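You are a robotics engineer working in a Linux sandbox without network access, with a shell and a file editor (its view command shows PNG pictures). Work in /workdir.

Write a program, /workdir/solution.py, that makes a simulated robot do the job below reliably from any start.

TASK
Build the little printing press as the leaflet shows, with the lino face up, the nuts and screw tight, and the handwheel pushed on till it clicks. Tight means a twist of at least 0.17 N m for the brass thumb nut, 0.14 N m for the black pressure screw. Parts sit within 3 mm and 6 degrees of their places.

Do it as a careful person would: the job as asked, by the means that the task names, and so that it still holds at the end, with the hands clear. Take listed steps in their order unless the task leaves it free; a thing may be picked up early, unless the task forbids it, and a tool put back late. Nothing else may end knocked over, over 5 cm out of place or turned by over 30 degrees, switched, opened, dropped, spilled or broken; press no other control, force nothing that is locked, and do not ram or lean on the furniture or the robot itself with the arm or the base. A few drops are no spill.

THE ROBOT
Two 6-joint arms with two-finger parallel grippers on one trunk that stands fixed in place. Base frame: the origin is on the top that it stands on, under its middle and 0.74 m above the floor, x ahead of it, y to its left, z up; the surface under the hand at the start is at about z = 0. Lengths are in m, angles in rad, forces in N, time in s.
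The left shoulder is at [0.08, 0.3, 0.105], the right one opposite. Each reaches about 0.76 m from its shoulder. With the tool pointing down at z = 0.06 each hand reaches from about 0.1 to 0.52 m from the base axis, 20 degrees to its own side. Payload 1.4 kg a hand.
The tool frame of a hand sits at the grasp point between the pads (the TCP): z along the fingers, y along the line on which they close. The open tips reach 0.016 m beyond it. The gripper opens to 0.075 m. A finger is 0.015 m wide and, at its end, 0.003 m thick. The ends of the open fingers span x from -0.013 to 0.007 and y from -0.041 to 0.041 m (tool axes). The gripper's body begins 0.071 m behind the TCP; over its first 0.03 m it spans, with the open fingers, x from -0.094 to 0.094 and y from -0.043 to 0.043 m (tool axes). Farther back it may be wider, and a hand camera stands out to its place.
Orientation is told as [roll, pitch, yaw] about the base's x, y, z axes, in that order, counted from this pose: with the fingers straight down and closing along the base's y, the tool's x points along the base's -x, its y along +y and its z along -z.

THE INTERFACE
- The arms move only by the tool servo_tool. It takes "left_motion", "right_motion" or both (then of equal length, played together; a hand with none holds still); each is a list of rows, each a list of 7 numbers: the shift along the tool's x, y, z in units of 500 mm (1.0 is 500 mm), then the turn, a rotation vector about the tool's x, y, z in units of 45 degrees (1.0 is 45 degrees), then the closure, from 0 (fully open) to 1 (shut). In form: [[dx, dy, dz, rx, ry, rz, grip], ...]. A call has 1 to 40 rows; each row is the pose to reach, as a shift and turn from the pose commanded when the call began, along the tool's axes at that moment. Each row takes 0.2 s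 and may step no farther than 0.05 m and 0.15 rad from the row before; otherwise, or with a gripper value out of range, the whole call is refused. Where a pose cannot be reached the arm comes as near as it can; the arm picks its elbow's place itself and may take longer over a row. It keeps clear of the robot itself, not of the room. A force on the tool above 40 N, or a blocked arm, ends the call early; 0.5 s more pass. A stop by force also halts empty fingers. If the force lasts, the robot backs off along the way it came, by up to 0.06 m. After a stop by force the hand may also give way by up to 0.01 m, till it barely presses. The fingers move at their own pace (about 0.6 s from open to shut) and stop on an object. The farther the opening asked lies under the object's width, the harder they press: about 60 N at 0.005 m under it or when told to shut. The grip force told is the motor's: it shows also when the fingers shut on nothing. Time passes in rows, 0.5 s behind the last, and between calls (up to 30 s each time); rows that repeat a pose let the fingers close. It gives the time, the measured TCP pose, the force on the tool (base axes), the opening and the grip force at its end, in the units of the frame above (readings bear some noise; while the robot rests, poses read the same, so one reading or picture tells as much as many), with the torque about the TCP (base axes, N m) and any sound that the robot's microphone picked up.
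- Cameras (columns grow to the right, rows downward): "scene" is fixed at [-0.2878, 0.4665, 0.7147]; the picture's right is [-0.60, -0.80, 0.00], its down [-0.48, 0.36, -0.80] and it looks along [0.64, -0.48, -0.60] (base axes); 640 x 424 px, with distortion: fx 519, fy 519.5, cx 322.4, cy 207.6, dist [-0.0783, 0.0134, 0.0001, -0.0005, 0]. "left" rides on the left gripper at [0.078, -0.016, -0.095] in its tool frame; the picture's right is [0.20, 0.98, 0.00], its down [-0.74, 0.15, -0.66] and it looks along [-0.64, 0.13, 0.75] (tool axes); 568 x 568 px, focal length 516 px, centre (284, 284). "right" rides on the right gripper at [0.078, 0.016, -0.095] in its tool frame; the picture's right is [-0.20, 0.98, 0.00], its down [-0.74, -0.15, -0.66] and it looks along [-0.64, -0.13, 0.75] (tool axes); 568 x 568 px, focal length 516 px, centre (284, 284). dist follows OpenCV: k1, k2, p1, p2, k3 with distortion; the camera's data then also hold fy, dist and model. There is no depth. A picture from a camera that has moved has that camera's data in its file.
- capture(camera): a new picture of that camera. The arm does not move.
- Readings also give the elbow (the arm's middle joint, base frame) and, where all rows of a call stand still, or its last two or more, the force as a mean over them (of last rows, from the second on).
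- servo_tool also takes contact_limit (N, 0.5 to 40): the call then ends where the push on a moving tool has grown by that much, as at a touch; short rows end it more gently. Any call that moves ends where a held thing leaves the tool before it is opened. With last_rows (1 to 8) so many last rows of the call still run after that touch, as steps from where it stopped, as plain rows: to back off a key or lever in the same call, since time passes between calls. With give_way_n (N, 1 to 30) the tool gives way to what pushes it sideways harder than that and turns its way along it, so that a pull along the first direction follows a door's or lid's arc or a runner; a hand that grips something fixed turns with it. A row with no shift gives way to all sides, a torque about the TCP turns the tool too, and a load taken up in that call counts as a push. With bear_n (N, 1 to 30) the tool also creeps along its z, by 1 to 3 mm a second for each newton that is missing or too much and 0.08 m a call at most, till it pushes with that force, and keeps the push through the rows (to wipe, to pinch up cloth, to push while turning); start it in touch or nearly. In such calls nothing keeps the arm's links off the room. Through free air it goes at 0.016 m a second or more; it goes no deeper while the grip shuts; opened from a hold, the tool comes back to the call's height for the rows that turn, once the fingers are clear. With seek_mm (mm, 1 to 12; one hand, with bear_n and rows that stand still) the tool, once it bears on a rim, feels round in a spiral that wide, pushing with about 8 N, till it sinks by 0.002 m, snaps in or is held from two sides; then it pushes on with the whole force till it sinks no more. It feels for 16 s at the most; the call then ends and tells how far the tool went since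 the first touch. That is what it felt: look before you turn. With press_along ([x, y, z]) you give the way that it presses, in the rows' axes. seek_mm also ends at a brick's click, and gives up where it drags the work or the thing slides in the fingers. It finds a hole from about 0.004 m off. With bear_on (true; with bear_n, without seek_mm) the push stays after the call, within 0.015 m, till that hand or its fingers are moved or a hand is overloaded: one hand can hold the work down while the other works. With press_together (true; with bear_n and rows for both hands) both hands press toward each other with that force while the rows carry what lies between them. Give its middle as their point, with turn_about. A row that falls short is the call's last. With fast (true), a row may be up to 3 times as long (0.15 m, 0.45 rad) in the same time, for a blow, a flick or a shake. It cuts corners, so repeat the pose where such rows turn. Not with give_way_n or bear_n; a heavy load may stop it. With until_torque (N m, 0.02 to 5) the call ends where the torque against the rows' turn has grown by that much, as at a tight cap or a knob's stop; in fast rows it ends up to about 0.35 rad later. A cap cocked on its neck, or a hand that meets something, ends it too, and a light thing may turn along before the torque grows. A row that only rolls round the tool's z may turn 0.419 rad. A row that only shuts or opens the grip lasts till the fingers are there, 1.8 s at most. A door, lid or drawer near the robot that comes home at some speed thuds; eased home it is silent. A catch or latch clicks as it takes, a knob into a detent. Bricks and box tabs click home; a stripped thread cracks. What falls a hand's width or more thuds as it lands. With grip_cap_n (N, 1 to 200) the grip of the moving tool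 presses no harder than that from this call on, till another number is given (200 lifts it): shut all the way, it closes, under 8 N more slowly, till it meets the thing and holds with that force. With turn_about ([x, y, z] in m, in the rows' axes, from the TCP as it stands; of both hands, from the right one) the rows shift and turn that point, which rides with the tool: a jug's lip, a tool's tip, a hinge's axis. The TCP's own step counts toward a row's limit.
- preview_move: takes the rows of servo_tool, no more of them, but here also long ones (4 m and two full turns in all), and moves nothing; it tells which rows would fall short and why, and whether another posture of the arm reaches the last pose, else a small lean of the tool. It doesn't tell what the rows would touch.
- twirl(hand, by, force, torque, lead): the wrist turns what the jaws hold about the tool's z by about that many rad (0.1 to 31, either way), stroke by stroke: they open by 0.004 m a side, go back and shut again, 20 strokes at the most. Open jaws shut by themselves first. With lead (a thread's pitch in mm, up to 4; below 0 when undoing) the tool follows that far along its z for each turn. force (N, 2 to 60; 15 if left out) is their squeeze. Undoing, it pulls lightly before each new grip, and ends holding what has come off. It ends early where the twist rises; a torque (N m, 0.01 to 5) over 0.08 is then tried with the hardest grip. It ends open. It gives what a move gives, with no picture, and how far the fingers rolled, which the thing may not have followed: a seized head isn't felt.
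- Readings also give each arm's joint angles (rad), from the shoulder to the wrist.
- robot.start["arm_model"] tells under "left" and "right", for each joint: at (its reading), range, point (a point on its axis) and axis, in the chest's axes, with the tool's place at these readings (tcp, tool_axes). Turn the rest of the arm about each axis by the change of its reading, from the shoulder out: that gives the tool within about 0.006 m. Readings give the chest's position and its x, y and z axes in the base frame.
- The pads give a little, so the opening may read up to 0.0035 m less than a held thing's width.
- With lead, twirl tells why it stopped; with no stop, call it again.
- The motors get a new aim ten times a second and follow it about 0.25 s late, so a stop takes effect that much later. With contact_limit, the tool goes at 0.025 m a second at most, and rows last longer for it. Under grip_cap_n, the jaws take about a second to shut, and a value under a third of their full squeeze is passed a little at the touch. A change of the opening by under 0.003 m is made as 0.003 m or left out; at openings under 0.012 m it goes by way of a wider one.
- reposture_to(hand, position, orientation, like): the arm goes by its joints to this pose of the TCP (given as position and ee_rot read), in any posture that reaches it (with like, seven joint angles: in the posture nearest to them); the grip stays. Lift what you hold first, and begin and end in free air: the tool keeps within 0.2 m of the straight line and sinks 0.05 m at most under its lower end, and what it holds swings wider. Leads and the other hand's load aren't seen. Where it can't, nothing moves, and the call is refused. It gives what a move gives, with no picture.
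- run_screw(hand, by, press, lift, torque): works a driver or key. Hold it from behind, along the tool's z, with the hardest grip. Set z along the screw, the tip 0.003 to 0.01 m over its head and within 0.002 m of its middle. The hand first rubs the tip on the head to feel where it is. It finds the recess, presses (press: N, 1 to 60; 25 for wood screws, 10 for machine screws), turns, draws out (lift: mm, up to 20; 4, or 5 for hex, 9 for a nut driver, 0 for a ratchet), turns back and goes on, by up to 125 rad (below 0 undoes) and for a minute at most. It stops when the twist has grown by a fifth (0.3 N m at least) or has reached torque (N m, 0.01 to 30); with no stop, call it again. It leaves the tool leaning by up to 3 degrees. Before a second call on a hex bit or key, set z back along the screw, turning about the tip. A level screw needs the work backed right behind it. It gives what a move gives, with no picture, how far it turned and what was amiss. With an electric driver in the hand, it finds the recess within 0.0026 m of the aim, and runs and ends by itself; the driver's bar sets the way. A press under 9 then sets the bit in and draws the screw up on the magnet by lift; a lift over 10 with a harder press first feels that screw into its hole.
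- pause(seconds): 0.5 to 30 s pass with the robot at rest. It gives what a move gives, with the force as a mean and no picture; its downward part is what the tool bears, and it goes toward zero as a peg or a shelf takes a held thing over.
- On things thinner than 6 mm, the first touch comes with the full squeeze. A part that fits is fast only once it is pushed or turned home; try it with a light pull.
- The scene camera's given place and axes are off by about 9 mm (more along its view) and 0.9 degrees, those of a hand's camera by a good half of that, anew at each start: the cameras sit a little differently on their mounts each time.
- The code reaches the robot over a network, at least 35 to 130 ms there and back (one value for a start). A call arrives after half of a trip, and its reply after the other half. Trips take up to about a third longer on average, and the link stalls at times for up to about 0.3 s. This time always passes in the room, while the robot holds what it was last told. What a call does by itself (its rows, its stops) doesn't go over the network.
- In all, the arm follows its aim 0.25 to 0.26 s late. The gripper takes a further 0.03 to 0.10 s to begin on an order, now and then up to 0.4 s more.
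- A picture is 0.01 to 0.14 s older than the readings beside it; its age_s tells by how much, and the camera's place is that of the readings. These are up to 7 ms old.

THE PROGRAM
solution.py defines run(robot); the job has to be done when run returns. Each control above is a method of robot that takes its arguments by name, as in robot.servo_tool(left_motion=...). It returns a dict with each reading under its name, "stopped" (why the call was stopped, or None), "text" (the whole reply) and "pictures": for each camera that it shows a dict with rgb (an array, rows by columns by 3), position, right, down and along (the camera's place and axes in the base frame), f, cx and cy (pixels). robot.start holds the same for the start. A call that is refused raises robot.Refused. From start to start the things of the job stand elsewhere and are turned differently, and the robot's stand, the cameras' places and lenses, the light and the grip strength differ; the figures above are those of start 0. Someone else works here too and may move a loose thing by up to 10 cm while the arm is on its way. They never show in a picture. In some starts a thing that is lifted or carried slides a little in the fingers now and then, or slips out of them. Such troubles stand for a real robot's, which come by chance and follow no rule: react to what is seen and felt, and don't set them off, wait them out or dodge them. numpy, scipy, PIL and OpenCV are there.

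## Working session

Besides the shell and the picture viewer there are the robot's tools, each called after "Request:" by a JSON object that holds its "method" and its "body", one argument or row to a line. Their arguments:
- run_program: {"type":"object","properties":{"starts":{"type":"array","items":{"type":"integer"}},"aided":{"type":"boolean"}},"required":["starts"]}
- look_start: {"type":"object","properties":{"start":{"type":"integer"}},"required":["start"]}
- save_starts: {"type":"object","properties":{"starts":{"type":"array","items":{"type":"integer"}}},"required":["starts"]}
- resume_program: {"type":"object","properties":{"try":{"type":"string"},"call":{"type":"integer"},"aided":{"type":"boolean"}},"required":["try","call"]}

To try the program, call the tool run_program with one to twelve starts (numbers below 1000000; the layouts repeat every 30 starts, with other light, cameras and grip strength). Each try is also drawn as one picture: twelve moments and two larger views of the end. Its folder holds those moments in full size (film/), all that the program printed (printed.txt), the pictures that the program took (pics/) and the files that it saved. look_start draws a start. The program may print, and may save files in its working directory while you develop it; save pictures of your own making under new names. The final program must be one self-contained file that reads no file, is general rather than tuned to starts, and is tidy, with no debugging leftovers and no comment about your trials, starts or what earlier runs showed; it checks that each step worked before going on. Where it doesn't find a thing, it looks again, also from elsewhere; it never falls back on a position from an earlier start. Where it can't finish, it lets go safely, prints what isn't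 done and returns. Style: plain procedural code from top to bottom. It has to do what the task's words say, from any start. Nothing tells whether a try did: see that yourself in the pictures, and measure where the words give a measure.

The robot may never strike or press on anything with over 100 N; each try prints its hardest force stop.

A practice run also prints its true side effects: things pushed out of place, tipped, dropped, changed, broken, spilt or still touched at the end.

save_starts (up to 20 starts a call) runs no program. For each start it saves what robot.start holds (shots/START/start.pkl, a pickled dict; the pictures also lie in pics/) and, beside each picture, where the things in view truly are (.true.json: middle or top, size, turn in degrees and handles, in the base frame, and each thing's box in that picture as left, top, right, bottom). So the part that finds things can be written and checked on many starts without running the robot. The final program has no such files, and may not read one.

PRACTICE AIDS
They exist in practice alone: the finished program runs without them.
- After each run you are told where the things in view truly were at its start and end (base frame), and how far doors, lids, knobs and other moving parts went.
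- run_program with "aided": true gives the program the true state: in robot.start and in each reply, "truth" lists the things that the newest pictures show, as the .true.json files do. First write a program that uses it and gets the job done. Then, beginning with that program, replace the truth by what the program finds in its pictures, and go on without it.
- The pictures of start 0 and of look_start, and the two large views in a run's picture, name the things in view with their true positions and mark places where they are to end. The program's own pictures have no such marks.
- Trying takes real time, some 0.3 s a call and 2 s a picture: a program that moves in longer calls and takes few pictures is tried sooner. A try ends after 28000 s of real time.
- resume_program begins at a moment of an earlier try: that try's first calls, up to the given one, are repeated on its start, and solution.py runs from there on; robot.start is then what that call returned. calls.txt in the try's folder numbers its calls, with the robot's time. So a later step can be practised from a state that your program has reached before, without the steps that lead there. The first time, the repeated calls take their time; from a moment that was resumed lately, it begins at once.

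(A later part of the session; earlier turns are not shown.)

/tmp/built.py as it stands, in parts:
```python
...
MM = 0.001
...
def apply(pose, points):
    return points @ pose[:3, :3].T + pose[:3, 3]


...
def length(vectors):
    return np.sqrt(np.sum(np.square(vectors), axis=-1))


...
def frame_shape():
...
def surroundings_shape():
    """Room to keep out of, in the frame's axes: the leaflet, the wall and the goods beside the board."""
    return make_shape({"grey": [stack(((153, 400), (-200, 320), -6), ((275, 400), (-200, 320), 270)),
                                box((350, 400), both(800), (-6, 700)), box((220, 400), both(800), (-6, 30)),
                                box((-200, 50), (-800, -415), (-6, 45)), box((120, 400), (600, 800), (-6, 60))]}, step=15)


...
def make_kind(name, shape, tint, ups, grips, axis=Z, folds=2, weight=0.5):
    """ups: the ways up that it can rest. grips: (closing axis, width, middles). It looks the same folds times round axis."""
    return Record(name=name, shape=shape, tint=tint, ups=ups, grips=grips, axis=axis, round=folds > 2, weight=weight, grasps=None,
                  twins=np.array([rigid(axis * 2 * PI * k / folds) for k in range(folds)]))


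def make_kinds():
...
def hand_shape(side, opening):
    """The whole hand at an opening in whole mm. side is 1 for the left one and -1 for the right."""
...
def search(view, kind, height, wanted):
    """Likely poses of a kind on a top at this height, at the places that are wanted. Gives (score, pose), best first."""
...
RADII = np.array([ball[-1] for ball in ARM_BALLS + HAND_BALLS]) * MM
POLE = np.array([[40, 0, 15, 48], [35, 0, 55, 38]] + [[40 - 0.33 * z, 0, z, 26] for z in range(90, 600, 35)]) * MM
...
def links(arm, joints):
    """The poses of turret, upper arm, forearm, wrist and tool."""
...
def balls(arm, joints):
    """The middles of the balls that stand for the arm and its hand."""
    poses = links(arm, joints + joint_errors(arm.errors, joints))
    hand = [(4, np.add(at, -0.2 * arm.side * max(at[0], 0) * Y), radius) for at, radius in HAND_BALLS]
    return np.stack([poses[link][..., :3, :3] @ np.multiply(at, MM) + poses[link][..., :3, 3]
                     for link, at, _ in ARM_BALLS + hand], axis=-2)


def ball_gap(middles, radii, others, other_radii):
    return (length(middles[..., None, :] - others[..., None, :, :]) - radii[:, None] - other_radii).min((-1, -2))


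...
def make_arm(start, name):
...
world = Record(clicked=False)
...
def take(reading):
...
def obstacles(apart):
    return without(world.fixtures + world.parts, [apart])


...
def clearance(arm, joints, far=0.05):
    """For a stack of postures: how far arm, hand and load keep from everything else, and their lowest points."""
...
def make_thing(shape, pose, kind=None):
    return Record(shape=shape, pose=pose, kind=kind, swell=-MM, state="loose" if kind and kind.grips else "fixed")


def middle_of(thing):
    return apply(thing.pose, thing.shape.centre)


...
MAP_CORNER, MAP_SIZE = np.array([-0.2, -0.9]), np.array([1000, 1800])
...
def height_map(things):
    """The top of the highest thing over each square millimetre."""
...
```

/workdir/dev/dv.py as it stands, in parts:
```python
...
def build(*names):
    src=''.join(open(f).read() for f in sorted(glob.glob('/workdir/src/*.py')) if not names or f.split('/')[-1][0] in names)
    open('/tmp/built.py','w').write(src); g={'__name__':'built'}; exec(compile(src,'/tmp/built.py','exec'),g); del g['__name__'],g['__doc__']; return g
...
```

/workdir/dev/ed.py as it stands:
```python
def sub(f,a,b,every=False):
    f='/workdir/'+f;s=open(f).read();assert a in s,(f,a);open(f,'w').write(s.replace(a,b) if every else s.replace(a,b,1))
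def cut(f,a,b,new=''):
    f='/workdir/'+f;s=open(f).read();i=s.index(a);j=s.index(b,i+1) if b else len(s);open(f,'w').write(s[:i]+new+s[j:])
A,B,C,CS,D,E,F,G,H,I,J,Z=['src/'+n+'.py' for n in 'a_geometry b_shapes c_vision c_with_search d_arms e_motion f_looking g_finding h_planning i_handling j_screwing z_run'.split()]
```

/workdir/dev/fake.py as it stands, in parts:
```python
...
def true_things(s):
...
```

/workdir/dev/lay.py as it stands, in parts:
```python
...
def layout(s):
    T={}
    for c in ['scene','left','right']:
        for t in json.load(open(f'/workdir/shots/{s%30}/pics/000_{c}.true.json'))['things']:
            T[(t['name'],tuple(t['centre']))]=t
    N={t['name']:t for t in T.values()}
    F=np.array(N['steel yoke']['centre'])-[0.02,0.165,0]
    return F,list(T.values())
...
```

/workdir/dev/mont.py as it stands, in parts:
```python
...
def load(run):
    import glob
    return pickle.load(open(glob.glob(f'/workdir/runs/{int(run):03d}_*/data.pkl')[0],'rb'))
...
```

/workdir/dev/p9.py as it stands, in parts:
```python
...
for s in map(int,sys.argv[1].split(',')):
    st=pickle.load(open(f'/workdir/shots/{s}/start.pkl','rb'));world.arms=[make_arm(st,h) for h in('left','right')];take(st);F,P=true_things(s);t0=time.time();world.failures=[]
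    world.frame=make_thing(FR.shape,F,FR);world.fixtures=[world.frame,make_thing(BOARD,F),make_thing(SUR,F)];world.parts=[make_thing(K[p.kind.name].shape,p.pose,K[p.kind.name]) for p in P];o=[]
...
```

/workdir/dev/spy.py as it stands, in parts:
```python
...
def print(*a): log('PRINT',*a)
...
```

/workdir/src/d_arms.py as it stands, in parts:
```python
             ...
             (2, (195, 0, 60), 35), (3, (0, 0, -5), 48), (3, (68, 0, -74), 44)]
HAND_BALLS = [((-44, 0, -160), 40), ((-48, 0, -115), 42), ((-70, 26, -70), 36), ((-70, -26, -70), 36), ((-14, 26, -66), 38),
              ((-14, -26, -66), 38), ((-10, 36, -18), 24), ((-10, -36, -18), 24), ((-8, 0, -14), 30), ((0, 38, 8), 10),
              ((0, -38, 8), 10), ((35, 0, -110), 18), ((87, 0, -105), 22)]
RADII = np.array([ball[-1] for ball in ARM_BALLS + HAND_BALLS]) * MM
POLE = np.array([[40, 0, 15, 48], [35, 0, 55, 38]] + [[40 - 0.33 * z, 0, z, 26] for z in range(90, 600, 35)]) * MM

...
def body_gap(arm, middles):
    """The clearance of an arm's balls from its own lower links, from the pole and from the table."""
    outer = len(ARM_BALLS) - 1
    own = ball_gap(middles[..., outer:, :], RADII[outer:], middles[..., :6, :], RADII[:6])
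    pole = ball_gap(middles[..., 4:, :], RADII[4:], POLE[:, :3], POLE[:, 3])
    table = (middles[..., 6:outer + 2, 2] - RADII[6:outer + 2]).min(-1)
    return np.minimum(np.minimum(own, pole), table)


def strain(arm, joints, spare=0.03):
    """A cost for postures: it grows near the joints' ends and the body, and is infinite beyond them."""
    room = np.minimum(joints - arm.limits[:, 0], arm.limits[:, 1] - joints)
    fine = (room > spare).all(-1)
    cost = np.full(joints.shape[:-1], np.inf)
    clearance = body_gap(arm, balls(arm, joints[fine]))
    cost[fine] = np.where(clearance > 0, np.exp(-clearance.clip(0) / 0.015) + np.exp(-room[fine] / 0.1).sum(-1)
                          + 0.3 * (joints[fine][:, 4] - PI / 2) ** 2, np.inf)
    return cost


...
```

```bash
cd /workdir/dev; cat > /tmp/q.py <<'EOF'
import sys;sys.path.insert(0,'/workdir/dev')
from st import *
import re,collections
O=pickle.load(open('/workdir/runs/026_start7/prev.pkl','rb'));st=pickle.load(open('/workdir/shots/7/start.pkl','rb'));A={h:make_arm(st,h) for h in('left','right')}
print(collections.Counter(re.findall(r'\(row \d+: ([^;]*);',t)[0] if 'short' in t else t[:30] for _,_,t in O))
B=[];F=[]
for h,path,t in O:
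    m=re.search(r'fall short: row ([0-9, ]+)',t)
    if not m: F.append((h,path[-1]));continue
    rows=[int(x) for x in m.group(1).split(',')]
    if rows[0]>9 and 'meet' in t: B.append((h,(path[rows[0]-1]+path[rows[0]-2])/2))
def gaps(h,q):
    m=balls(A[h],q);own=length(m[12:,None]-m[:6])-RADII[12:,None]-RADII[:6];pole=length(m[4:,None]-POLE[:,:3])-RADII[4:,None]-POLE[:,3]
    i,j=np.unravel_index(own.argmin(),own.shape);k,l=np.unravel_index(pole.argmin(),pole.shape)
    return (own.min()*1000,'own',i+12,j) if own.min()<pole.min() else (pole.min()*1000,'pole',k+4,l)
for name,S in(('boundary',B),('free',F)):
    G=collections.defaultdict(list)
    for h,q in S:
        g=gaps(h,q);G[(g[1],int(g[2]),min(int(g[3]),2) if g[1]=='pole' else int(g[3]))].append(g[0])
    print(name,len(S))
    for k,v in sorted(G.items()):
        if len(v)>2: print(' ',k,len(v),np.percentile(v,[0,25,50,75,100]).round())
pickle.dump((B,F),open('/tmp/bf.pkl','wb'))
EOF
python /tmp/q.py
```

```text
Counter({"the arm would meet the robot's body": 504, 'every row is in reach': 125, 'joint 6 at its end (1 is at the shoulder)': 17, 'joint 4 at its end (1 is at the shoulder)': 11, 'the arm would meet the other arm': 2, 'joint 4, 6 at its end (1 is at the shoulder)': 1})
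boundary 505
  ('own', 14, 1) 3 [-10.  -2.   6.  12.  18.]
  ('own', 15, 1) 21 [-1.  6. 10. 12. 37.]
  ('own', 16, 1) 20 [-11.  -2.   2.   6.  29.]
  ('own', 17, 1) 30 [-6.  2.  5. 10. 24.]
  ('own', 18, 1) 44 [-16.   2.   7.  11.  39.]
  ('own', 19, 1) 25 [-12.  -2.   1.  15.  41.]
  ('own', 20, 0) 4 [ 2.  5. 13. 28. 47.]
  ('own', 20, 1) 16 [-5. -1.  3. 11. 42.]
  ('own', 21, 1) 5 [-23. -22. -15.  -9.  16.]
  ('own', 22, 0) 5 [-5. 22. 34. 40. 50.]
  ('own', 23, 0) 4 [-18. -11.  18.  46.  51.]
  ('own', 24, 1) 7 [-14. -11.  -8.  -2.  11.]
  ('own', 25, 1) 66 [-13.  -8.  -5.  -1.  17.]
  ('own', 25, 2) 64 [-17. -12.  -6.   0.  27.]
  ('own', 25, 3) 11 [-14. -13. -11.  -7.   6.]
  ('pole', 11, 2) 6 [-17. -17. -17. -11.  -5.]
  ('pole', 12, 1) 6 [-44. -31.  -0.  12.  34.]
  ('pole', 12, 2) 12 [-32. -26. -15. -12.  -2.]
  ('pole', 13, 2) 4 [-19. -18. -17. -15. -12.]
  ('pole', 15, 1) 5 [-23. -22. -22. -18.  -2.]
  ('pole', 15, 2) 16 [-16. -11. -10.  -7.  -0.]
  ('pole', 16, 1) 7 [-21. -18. -12. -11.  -3.]
  ('pole', 16, 2) 8 [-17. -12.  -9.  -8.  -2.]
  ('pole', 18, 1) 3 [-22. -15.  -8.  -6.  -4.]
  ('pole', 18, 2) 4 [-13. -13. -12. -11. -10.]
  ('pole', 19, 1) 4 [-22. -19. -17. -16. -15.]
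  ('pole', 19, 2) 3 [-13. -11. -10.  -8.  -6.]
  ('pole', 20, 1) 4 [-27. -20. -17. -16. -15.]
  ('pole', 20, 2) 4 [-24. -20. -18. -16. -12.]
  ('pole', 22, 1) 6 [-20. -19. -16. -14. -13.]
  ('pole', 22, 2) 3 [-19. -13.  -8.  -6.  -4.]
  ('pole', 23, 0) 3 [-24. -22. -19. -18. -16.]
  ('pole', 24, 2) 6 [-26. -21. -19. -16. -15.]
  ('pole', 25, 0) 5 [-31. -20. -16. -16. -13.]
  ('pole', 25, 2) 44 [-28. -21. -18. -13.   0.]
free 125
  ('own', 25, 2) 3 [-16. -14. -13. -13. -13.]
  ('own', 25, 3) 4 [39. 42. 46. 60. 89.]
  ('pole', 12, 2) 14 [-30. -24. -20. -14. -12.]
  ('pole', 13, 2) 3 [-15. -15. -14. -14. -14.]
  ('pole', 15, 1) 3 [-24. -20. -17. -17. -16.]
  ('pole', 15, 2) 4 [-21. -20. -20. -19. -16.]
  ('pole', 16, 1) 4 [-23. -23. -19. -15. -13.]
  ('pole', 17, 1) 3 [-14. -14. -13. -13. -13.]
  ('pole', 20, 0) 4 [-21. -18. -16.  -7.  17.]
  ('pole', 21, 0) 3 [-29. -22. -16. -15. -14.]
  ('pole', 21, 1) 3 [-30. -28. -27. -21. -15.]
  ('pole', 22, 0) 3 [-25. -20. -15.  72. 158.]
  ('pole', 22, 1) 8 [-25. -21. -17. -16. -15.]
  ('pole', 23, 0) 6 [-21. -18. -17. -16. -12.]
  ('pole', 25, 1) 5 [-28. -28. -19. -13. -13.]
  ('pole', 25, 2) 20 [-24. -18. -16. -14. -12.]
```

```bash
cd /workdir/dev; cat > /tmp/q.py <<'EOF'
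import sys;sys.path.insert(0,'/workdir/dev')
from st import *
np.set_printoptions(precision=2,suppress=True,linewidth=200)
B,F=pickle.load(open('/tmp/bf.pkl','rb'));st=pickle.load(open('/workdir/shots/7/start.pkl','rb'));A={h:make_arm(st,h) for h in('left','right')}
M=np.array([balls(A[h],q) for h,q in B]);Q=np.array([q for h,q in B]);bases=np.array([A[h].base for h,q in B])
own=(length(M[:,12:,None]-M[:,None,:6])-RADII[12:,None]-RADII[:6]);pole=(length(M[:,4:,None]-POLE[:,:3])-RADII[4:,None]-POLE[:,3]).min((1,2))
sel=pole>0.0;g=own.min((1,2));print(sel.sum(),np.percentile(g[sel]*1000,[2,10,50,90,98]))
for i in np.nonzero(sel&(g>0.022))[0][:16]:
    T=links(A[B[i][0]],Q[i])[-1];P=apply(T,hand_shape(A[B[i][0]].side,38).hull_points);r=length((P-bases[i])[:,:2]);k=r.argmin()
    print(B[i][0][0],'%.0f'%(g[i]*1000),Q[i],((T[:3,3]-bases[i]*[1,1,0])*1000).round(),'nearest',((P[k]-bases[i]*[1,1,0])*1000).round(),'low %.0f'%(P[:,2].min()*1000))
from scipy.optimize import least_squares
def f(x): return ((own[sel]-x[:6]*MM-x[6:,None]*MM).min((1,2)))*1000
r=least_squares(lambda x:np.r_[f(x),0.15*x],np.zeros(20),loss='soft_l1',f_scale=4);print(r.x.round(),np.percentile(f(r.x),[2,10,50,90,98]))
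EOF
python /tmp/q.py
```

```text
337 [-16.42 -11.16   0.19  20.87  42.56]
l 24 [ 1.76 -0.52  2.39  1.18  1.5  -0.87] [ -5. 136.  75.] nearest [-12.  88. 157.] low 58
l 23 [-0.38  0.03  2.43  1.14  1.98 -0.43] [  59. -113.   38.] nearest [ 67. -63.  83.] low 20
l 27 [ 1.67  0.28  2.22  1.27  1.94 -0.08] [ 50. 126.  39.] nearest [ 30.  97. 175.] low 13
l 30 [ 1.68 -0.48  2.63  0.98  2.36 -1.29] [133. 142.  95.] nearest [-14. 105. 196.] low 60
l 30 [ 0.91 -0.43  2.6   0.86  1.42  1.06] [ 43. 157.  23.] nearest [ 32. 101.  98.] low 3
l 28 [ 1.59 -0.55  2.63  1.02  2.3  -1.12] [137. 117.  91.] nearest [ -8.  96. 198.] low 63
l 40 [ 0.83  0.26  2.22  1.28  1.32 -0.85] [77. 96. 22.] nearest [50. 87. 23.] low -4
l 24 [-1.53 -0.33  2.36  1.28  1.59  1.51] [  45. -138.   63.] nearest [  10. -108.  135.] low 43
l 24 [ 1.35 -0.57  2.43  1.13  1.59 -0.54] [ 54. 120.  73.] nearest [ 74.  22. 174.] low 54
l 147 [-1.55 -0.4   2.6  -0.1   1.12 -0.65] [  57. -335.  104.] nearest [   3. -172.  206.] low 66
l 41 [-0.81  0.11  2.28  1.32  1.85 -1.27] [  26. -153.   50.] nearest [  58. -112.   71.] low 25
l 39 [-1.54 -0.35  2.73  0.67  0.99  1.05] [ 127. -133.   23.] nearest [ 67. -87.  81.] low 0
l 50 [-0.82  0.36  2.19  1.3   2.   -0.36] [  26. -149.   43.] nearest [  16. -124.   35.] low 9
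r 34 [ 1.46 -0.25  2.29  1.25  1.81  1.13] [ 17. 143.  63.] nearest [  6. 110. 121.] low 42
r 51 [-1.71  0.25  2.16  1.28  1.57  0.69] [   7. -143.   31.] nearest [  -2. -118.   27.] low 9
r 27 [ 0.88 -0.37  2.54  1.02  2.29  1.08] [143.  48.  39.] nearest [23. 92. 64.] low 15
[ 10.  -1.  -5.  -9.  -0.  62.   0.  18.  -0.  11.   2.   7.   8.   3.   4. -10.   1.  -2.   4.  -4.] [-16.71  -9.22  -0.37  15.28  36.97]
```

```bash
cd /workdir/dev; cat >> /tmp/q.py <<'EOF'
print('----')
rel_=(M-bases[:,None]*[1,1,0])[sel];ow=own[sel]
def g2(x):
    c=np.array([[x[0],x[1],x[2]],[x[0],-x[1],x[2]]])*MM;pl=(length(rel_[:,12:,None]-c)-RADII[12:,None]-x[3]*MM).min((1,2))
    return np.minimum(pl,(ow-np.r_[x[4],x[5],x[6],x[6],x[6],x[6]]*MM-x[7:,None]*MM).min((1,2)))*1000
for y0 in (50,70,90):
    r=least_squares(lambda x:np.r_[g2(x),0.15*x[4:],0.02*(x[:4]-[0,y0,0,50])],np.r_[0,y0,0,50,np.zeros(17)],loss='soft_l1',f_scale=4);print(r.x.round(),np.percentile(g2(r.x),[2,10,50,90,95,98]))
r=least_squares(lambda x:np.r_[g2(np.r_[x,np.zeros(14)]),0.02*(x[:4]-[0,70,0,50])],np.r_[0,70,0,50,np.zeros(3)],loss='soft_l1',f_scale=4);print(r.x.round(),np.percentile(g2(np.r_[r.x,np.zeros(14)]),[2,10,50,90,95,98]))
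EOF
python /tmp/q.py | sed -n '/----/,$p'
```

```text
----
[  9.  83.  37.  28.  -6.   0.  -4.   0.  11.   0.   7.   1.   4.   3.  -3.  -2. -16.   0.  -2.  -8.  -6.] [-13.84  -7.29  -0.17   6.53   9.13  10.66]
[  9.  84.  37.  27.  -2.  -1.  -5.  -0.  12.  -0.   8.   1.   5.   4.  -2.  -0. -16.   2.  -9.  -7.  -5.] [-13.84  -7.27  -0.1    6.56   9.16  10.99]
[  9.  84.  37.  27.  -3.  -2.  -6.  -0.  14.   0.   9.   2.   6.   5.  -1.   1. -29.   2. -13.  -7.  -4.] [-13.83  -7.28  -0.08   6.57   9.13  10.87]
[  7.  83.  36.  29. -44.  -0. -11.] [-14.48  -8.47  -0.14   8.37  10.39  12.57]
```

```bash
cd /workdir/dev; export OMP_NUM_THREADS=1 OPENBLAS_NUM_THREADS=1; python - <<'EOF'
from ed import *
sub(D,"HAND_BALLS = [((-44, 0, -160), 40), ((-48, 0, -115), 42), ((-70, 26, -70), 36), ((-70, -26, -70), 36), ((-14, 26, -66), 38),\n              ((-14, -26, -66), 38),","HAND_BALLS = [((-44, 0, -160), 47), ((-48, 0, -115), 42), ((-70, 26, -70), 40), ((-70, -26, -70), 40), ((-14, 26, -66), 42),\n              ((-14, -26, -66), 42),")
sub(D,'''    pole = ball_gap(middles[..., 4:, :], RADII[4:], POLE[:, :3], POLE[:, 3])
''','''    foot = ball_gap(middles[..., outer:, :], RADII[outer:], arm.base * (X + Y) + FOOT[:, :3], FOOT[:, 3])
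    pole = ball_gap(middles[..., 4:, :], RADII[4:], POLE[:, :3], POLE[:, 3]) + 0.005
''')
sub(D,"return np.minimum(np.minimum(own, pole), table)","return np.min([own, foot, pole, table], axis=0)")
sub(D,"from its own lower links, from the pole","from its own foot and lower links, from the pole")
sub(D,"POLE = np.array(","FOOT = np.array([[9, 83, 37, 27], [9, -83, 37, 27]]) * MM\nPOLE = np.array(")
sub(D,"np.where(clearance > 0, np.exp(-clearance.clip(0) / 0.015) + np.exp(-room[fine] / 0.1).sum(-1)","np.where(clearance > 0, 4 * np.exp(-clearance.clip(0) / 0.008) + np.exp(-room[fine] / 0.1).sum(-1)")
EOF
(python p9.py 0,1,2,3,4,5,6,7,8,9,10,11,12,13,14 > /tmp/p1.txt 2>&1 & python p9.py 15,16,17,18,19,20,21,22,23,24,25,26,27,28,29 > /tmp/p2.txt 2>&1; wait); cat /tmp/p1.txt /tmp/p2.txt | sed -E 's#/[0-9]+/[0-9]+##g' | cut -c1-150
```

```text
0 [ 38. -13.] L5 R3 R6 R4 R2 R1 R3 R3 L2 R2 R3 R1 L2 R0 38s
1 [33. -3.] L6 R3 L5 L4 R2 R1 L2 R2 L2 R1 R1 R2 LR1 R1 31s
2 [38. -3.] R3 R3 L6 L3 R2 R2 R2 R2 L2 R1 R2 R1 L3 R1 25s
3 [38. -8.] L4 R3 R6 L4 R2 R1 L2 R2 L2 R1 R2 R1 L1 R0 24s
4 [33. -3.] RL3 L3 L5 L4 R2 R1 L2 R2 L2 R1 R1 R1 L1 R1 30s
5 [ 38. -13.] R3 R3 R6 R4 LL2 R1 R2 RR2 L2 R1 R1 R1 R1 R0 32s
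6 [33. -8.] L3 RRR3 R6 L4 L2 R1 L2 R2 L2 R1 R1 R1 L1 R0 38s
7 [33. -3.] L3 R3 L5 L4 R2 R1 LL2 L3 L2 R1 R1 R1 L1 R1 34s
8 [38. -8.] LR3 R3 R6 L4 R2 R1 R2 R2 L2 R1 R1 R1 L1 R0 30s
9 [33.  2.] R3 L3 L5 LR3 L5 L1 L2 L2 L2 R1 R1 R1 L1 R1 30s
10 [ 33. -13.] R3 R2 R6 R4 L4 R1 R2 R2 L2 R1 R1 R1 LL1 R0 30s
11 [ 38. -13.] R3 R4 R6 R4 L2 R1 R2 R3 L2 R1 R1 R1 L1 R0 23s
12 [38. -3.] LLR3 R3 L6 L3 R2 R2 L2 R2 L2 R1 R2 R1 L1 R1 39s
13 [ 38. -13.] R4 R3 R6 R4 R2 R1 R2 R2 L4 R1 R1 R1 L1 R0 25s
14 [33. -8.] L3 R3 R6 L4 L2 R1 L2 R2 L2 R1 R3 R1 LR1 R0 29s
Traceback (most recent call last):
  File "/workdir/dev/p9.py", line 9, in <module>
    try: arm,g,downs=plan(p,step,2.5+it)
                     ~~~~^^^^^^^^^^^^^^^
  File "/tmp/built.py", line 1621, in plan
    doubt(part)
    ~~~~~^^^^^^
  File "/tmp/built.py", line 1375, in doubt
    world.mistakes.append((part.kind, middle_of(part)))
    ^^^^^^^^^^^^^^
AttributeError: 'types.SimpleNamespace' object has no attribute 'mistakes'
```

```bash
cd /workdir/dev; export OMP_NUM_THREADS=1 OPENBLAS_NUM_THREADS=1; sed -i 's/world.failures=\[\]$/world.failures=[];G["doubt"]=lambda p:0/' p9.py
(python p9.py 15,16,17,18,19,20,21,22 > /tmp/p1.txt 2>&1 & python p9.py 23,24,25,26,27,28,29 > /tmp/p2.txt 2>&1; wait); cat /tmp/p1.txt /tmp/p2.txt | sed -E 's#/[0-9]+/[0-9]+##g' | cut -c1-150
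```

```text
15 [ 38. -13.] LR3 R3 R6 R4 R2 R1 R3 NONE L2 R1 R1 R1 R1 R0 48s
16 [38. -3.] R3 LR3 L6 L3 R2 R2 L2 R2 L2 R1 R1 R1 L2 R1 31s
17 [38.  2.] R3 R3 L5 L3 R3 L2 L2 L2 L2 R1 R1 R1 L1 R1 26s
18 [38.  2.] R3 R3 L5 L3 L2 L2 L2 R5 L2 R1 R1 R1 L1 R1 25s
19 [38. -3.] LL3 R3 L6 L3 R2 R2 L2 RR2 L2 R1 R1 R1 L3 R1 40s
20 [ 38. -13.] R4 LR3 R6 R4 LL2 R1 L4 R2 L2 R1 NONE R1 R3 R0 46s
21 [38. -8.] LL3 R3 R6 L4 R2 R1 R2 R2 L2 R1 R1 R1 LL1 R0 35s
22 [33. -8.] R5 R3 R6 L4 L2 R1 R2 R2 L2 R1 R1 R1 L2 R0 25s
23 [38.  7.] L3 L4 L5 L3 R2 L1 L2 L2 L2 R1 R1 R1 L1 R1 39s
24 [38. -3.] L3 R3 L6 L3 L2 R2 L2 R3 L2 R1 R1 R1 L1 R1 25s
25 [38.  7.] RL3 R3 L5 L3 R2 L1 L2 L2 L2 R1 R2 R1 LL1 R1 36s
26 [ 38. -13.] R3 R3 R6 R4 L2 R1 R2 RR2 L2 R1 R1 R1 R3 R0 32s
27 [ 38. -13.] R4 R3 R6 R4 R2 R1 R2 LR2 L2 R1 R1 R1 L2 R0 27s
28 [33. -8.] R3 R4 R6 L4 R3 R1 R2 R2 L2 R1 R1 R3 LR1 R0 34s
29 [38. -3.] L3 R3 L6 L3 L2 R2 LL2 R2 L2 R1 R1 R2 L2 R1 29s
```

```bash
cd /workdir/dev; export OMP_NUM_THREADS=1 OPENBLAS_NUM_THREADS=1; python why.py 15 block; python why.py 20 nut; python - <<'EOF'
from lay import layout
import numpy as np
for s,n in((15,'block'),(20,'nut')):
    F,T=layout(s);c=[t for t in T if n in t['name']];print(s,F,[(t['centre'],t['yaw'],t['tilt']) for t in c])
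    for u in c: print([(t['name'],t['centre']) for t in T if 0<np.linalg.norm(np.subtract(t['centre'],u['centre']))<0.09])
EOF
```

```text
15  [439.  64.  14.]  l pick reach 332 stop 0.0 n 99 | seat reach 187 stop 0.0 n 121 table 1050  r pick reach 335 stop 0.0 n 32 | seat reach 366 stop 0.0 n 264 table 2424
15  [508. -93.  14.]  l pick reach 126 stop 2.1 n 2 | seat reach 76 stop 0.2 n 24 table 243  r pick reach 240 stop 15.3 n 0 | seat reach 372 stop 0.0 n 266 table 2424
20  [ 373. -523.    7.]  l pick reach 0 stop 1000.0 n 0 | seat reach 465 stop 0.0 n 75 table 675  r pick reach 1195 stop 6.7 n 0 | seat reach 706 stop 0.0 n 110 table 699
20  [ 452. -516.   10.]  l pick reach 0 stop 1000.0 n 0 | seat reach 296 stop 0.0 n 37 table 338  r pick reach 696 stop 0.0 n 149 | seat reach 718 stop 0.0 n 109 table 699
15 [ 0.38  -0.13   0.021] [([0.439, 0.064, 0.014], 18.0, 0), ([0.508, -0.093, 0.014], -70.0, 0), ([0.259, 0.256, 0.012], -49.0, 9)]
[('steel yoke', [0.4, 0.035, 0.021]), ('black pressure screw', [0.495, 0.086, 0.021])]
[]
[('bronze fork bearing', [0.194, 0.2, 0.018])]
20 [ 0.38  -0.13   0.021] [([0.373, -0.523, 0.007], 10.0, 0), ([0.452, -0.516, 0.01], 68.0, 49)]
[('brass thumb nut', [0.452, -0.516, 0.01])]
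[('brass thumb nut', [0.373, -0.523, 0.007])]
```

```bash
cd /workdir/dev; export OMP_NUM_THREADS=1 OPENBLAS_NUM_THREADS=1; cat > /tmp/q.py <<'EOF'
import sys;sys.path.insert(0,'/workdir/dev')
from fake import *
G=build();globals().update(G);K=make_kinds();FR=make_kind('frame',frame_shape(),'green',[Z],[]);SUR=surroundings_shape()
s=20;st=pickle.load(open(f'/workdir/shots/{s}/start.pkl','rb'));world.arms=[make_arm(st,h) for h in('left','right')];take(st);F,P=true_things(s);world.failures=[]
world.frame=make_thing(FR.shape,F,FR);world.fixtures=[world.frame,make_thing(BOARD,F),make_thing(SUR,F)];world.parts=[make_thing(K[p.kind.name].shape,p.pose,K[p.kind.name]) for p in P]
p=[p for p in world.parts if p.kind.name=='nut'][0];H=height_map(obstacles(p));c=((middle_of(p)[:2]-MAP_CORNER)/MM).astype(int)
print((H[c[0]-60:c[0]+61:15,c[1]-40:c[1]+41:5]*1000).round().astype(int));print([(t['name'],t['centre'],t['size'],t['yaw']) for t in layout(s)[1] if 'shirt' in t['name'] or 'card' in t['name']])
for s in range(30):
    F,T=layout(s);print(s,[(np.round((np.array(t['centre'])-F)[:2]*1000).astype(int).tolist(),t['size'][:2],t['yaw']) for t in T if 'shirt' in t['name']][:1],end=' ')
EOF
python /tmp/q.py
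```

```text
[[51 51 51 51  0  0  0  0  0  0  0 21 21  6  6  6  6]
 [51 51 51 51  0  0  0  0  0  0  0 21 21  6  6  6  6]
 [51 51 51 51  0  0  0  0  0  0  0 21 21  6  6  6  6]
 [51 51 51 51  0  0  0  0  0  0  0 21 21  6  6  6  6]
 [51 51 51 51  0  0  0  0  0  0  0 21 21  6  6  6  6]
 [51 51 51 51  0  0  0  0  0  0  0 21 21  6  6  6  6]
 [51 51 51 51  0  0  0  0  0  0  0 21 21  6  6  6  6]
 [51 51 51 51  0  0  0  0  0  0  0 21 21  6  6  6  6]
 [ 0  0  0  0  0  0  0  0  0  0  0  6  6  6  6  6  6]]
[]
0 [] 1 [] 2 [] 3 [] 4 [] 5 [] 6 [] 7 [] 8 [] 9 [] 10 [] 11 [] 12 [([-70, -531], [0.189, 0.229], -91.0)] 13 [] 14 [] 15 [] 16 [] 17 [([-80, -535], [0.189, 0.229], -89.0)] 18 [([-80, -535], [0.189, 0.229], -89.0)] 19 [] 20 [] 21 [] 22 [] 23 [([-80, -535], [0.189, 0.229], -89.0)] 24 [] 25 [([-80, -535], [0.189, 0.229], -89.0)] 26 [([-80, -535], [0.189, 0.229], -89.0)] 27 [] 28 [] 29 [] 
```

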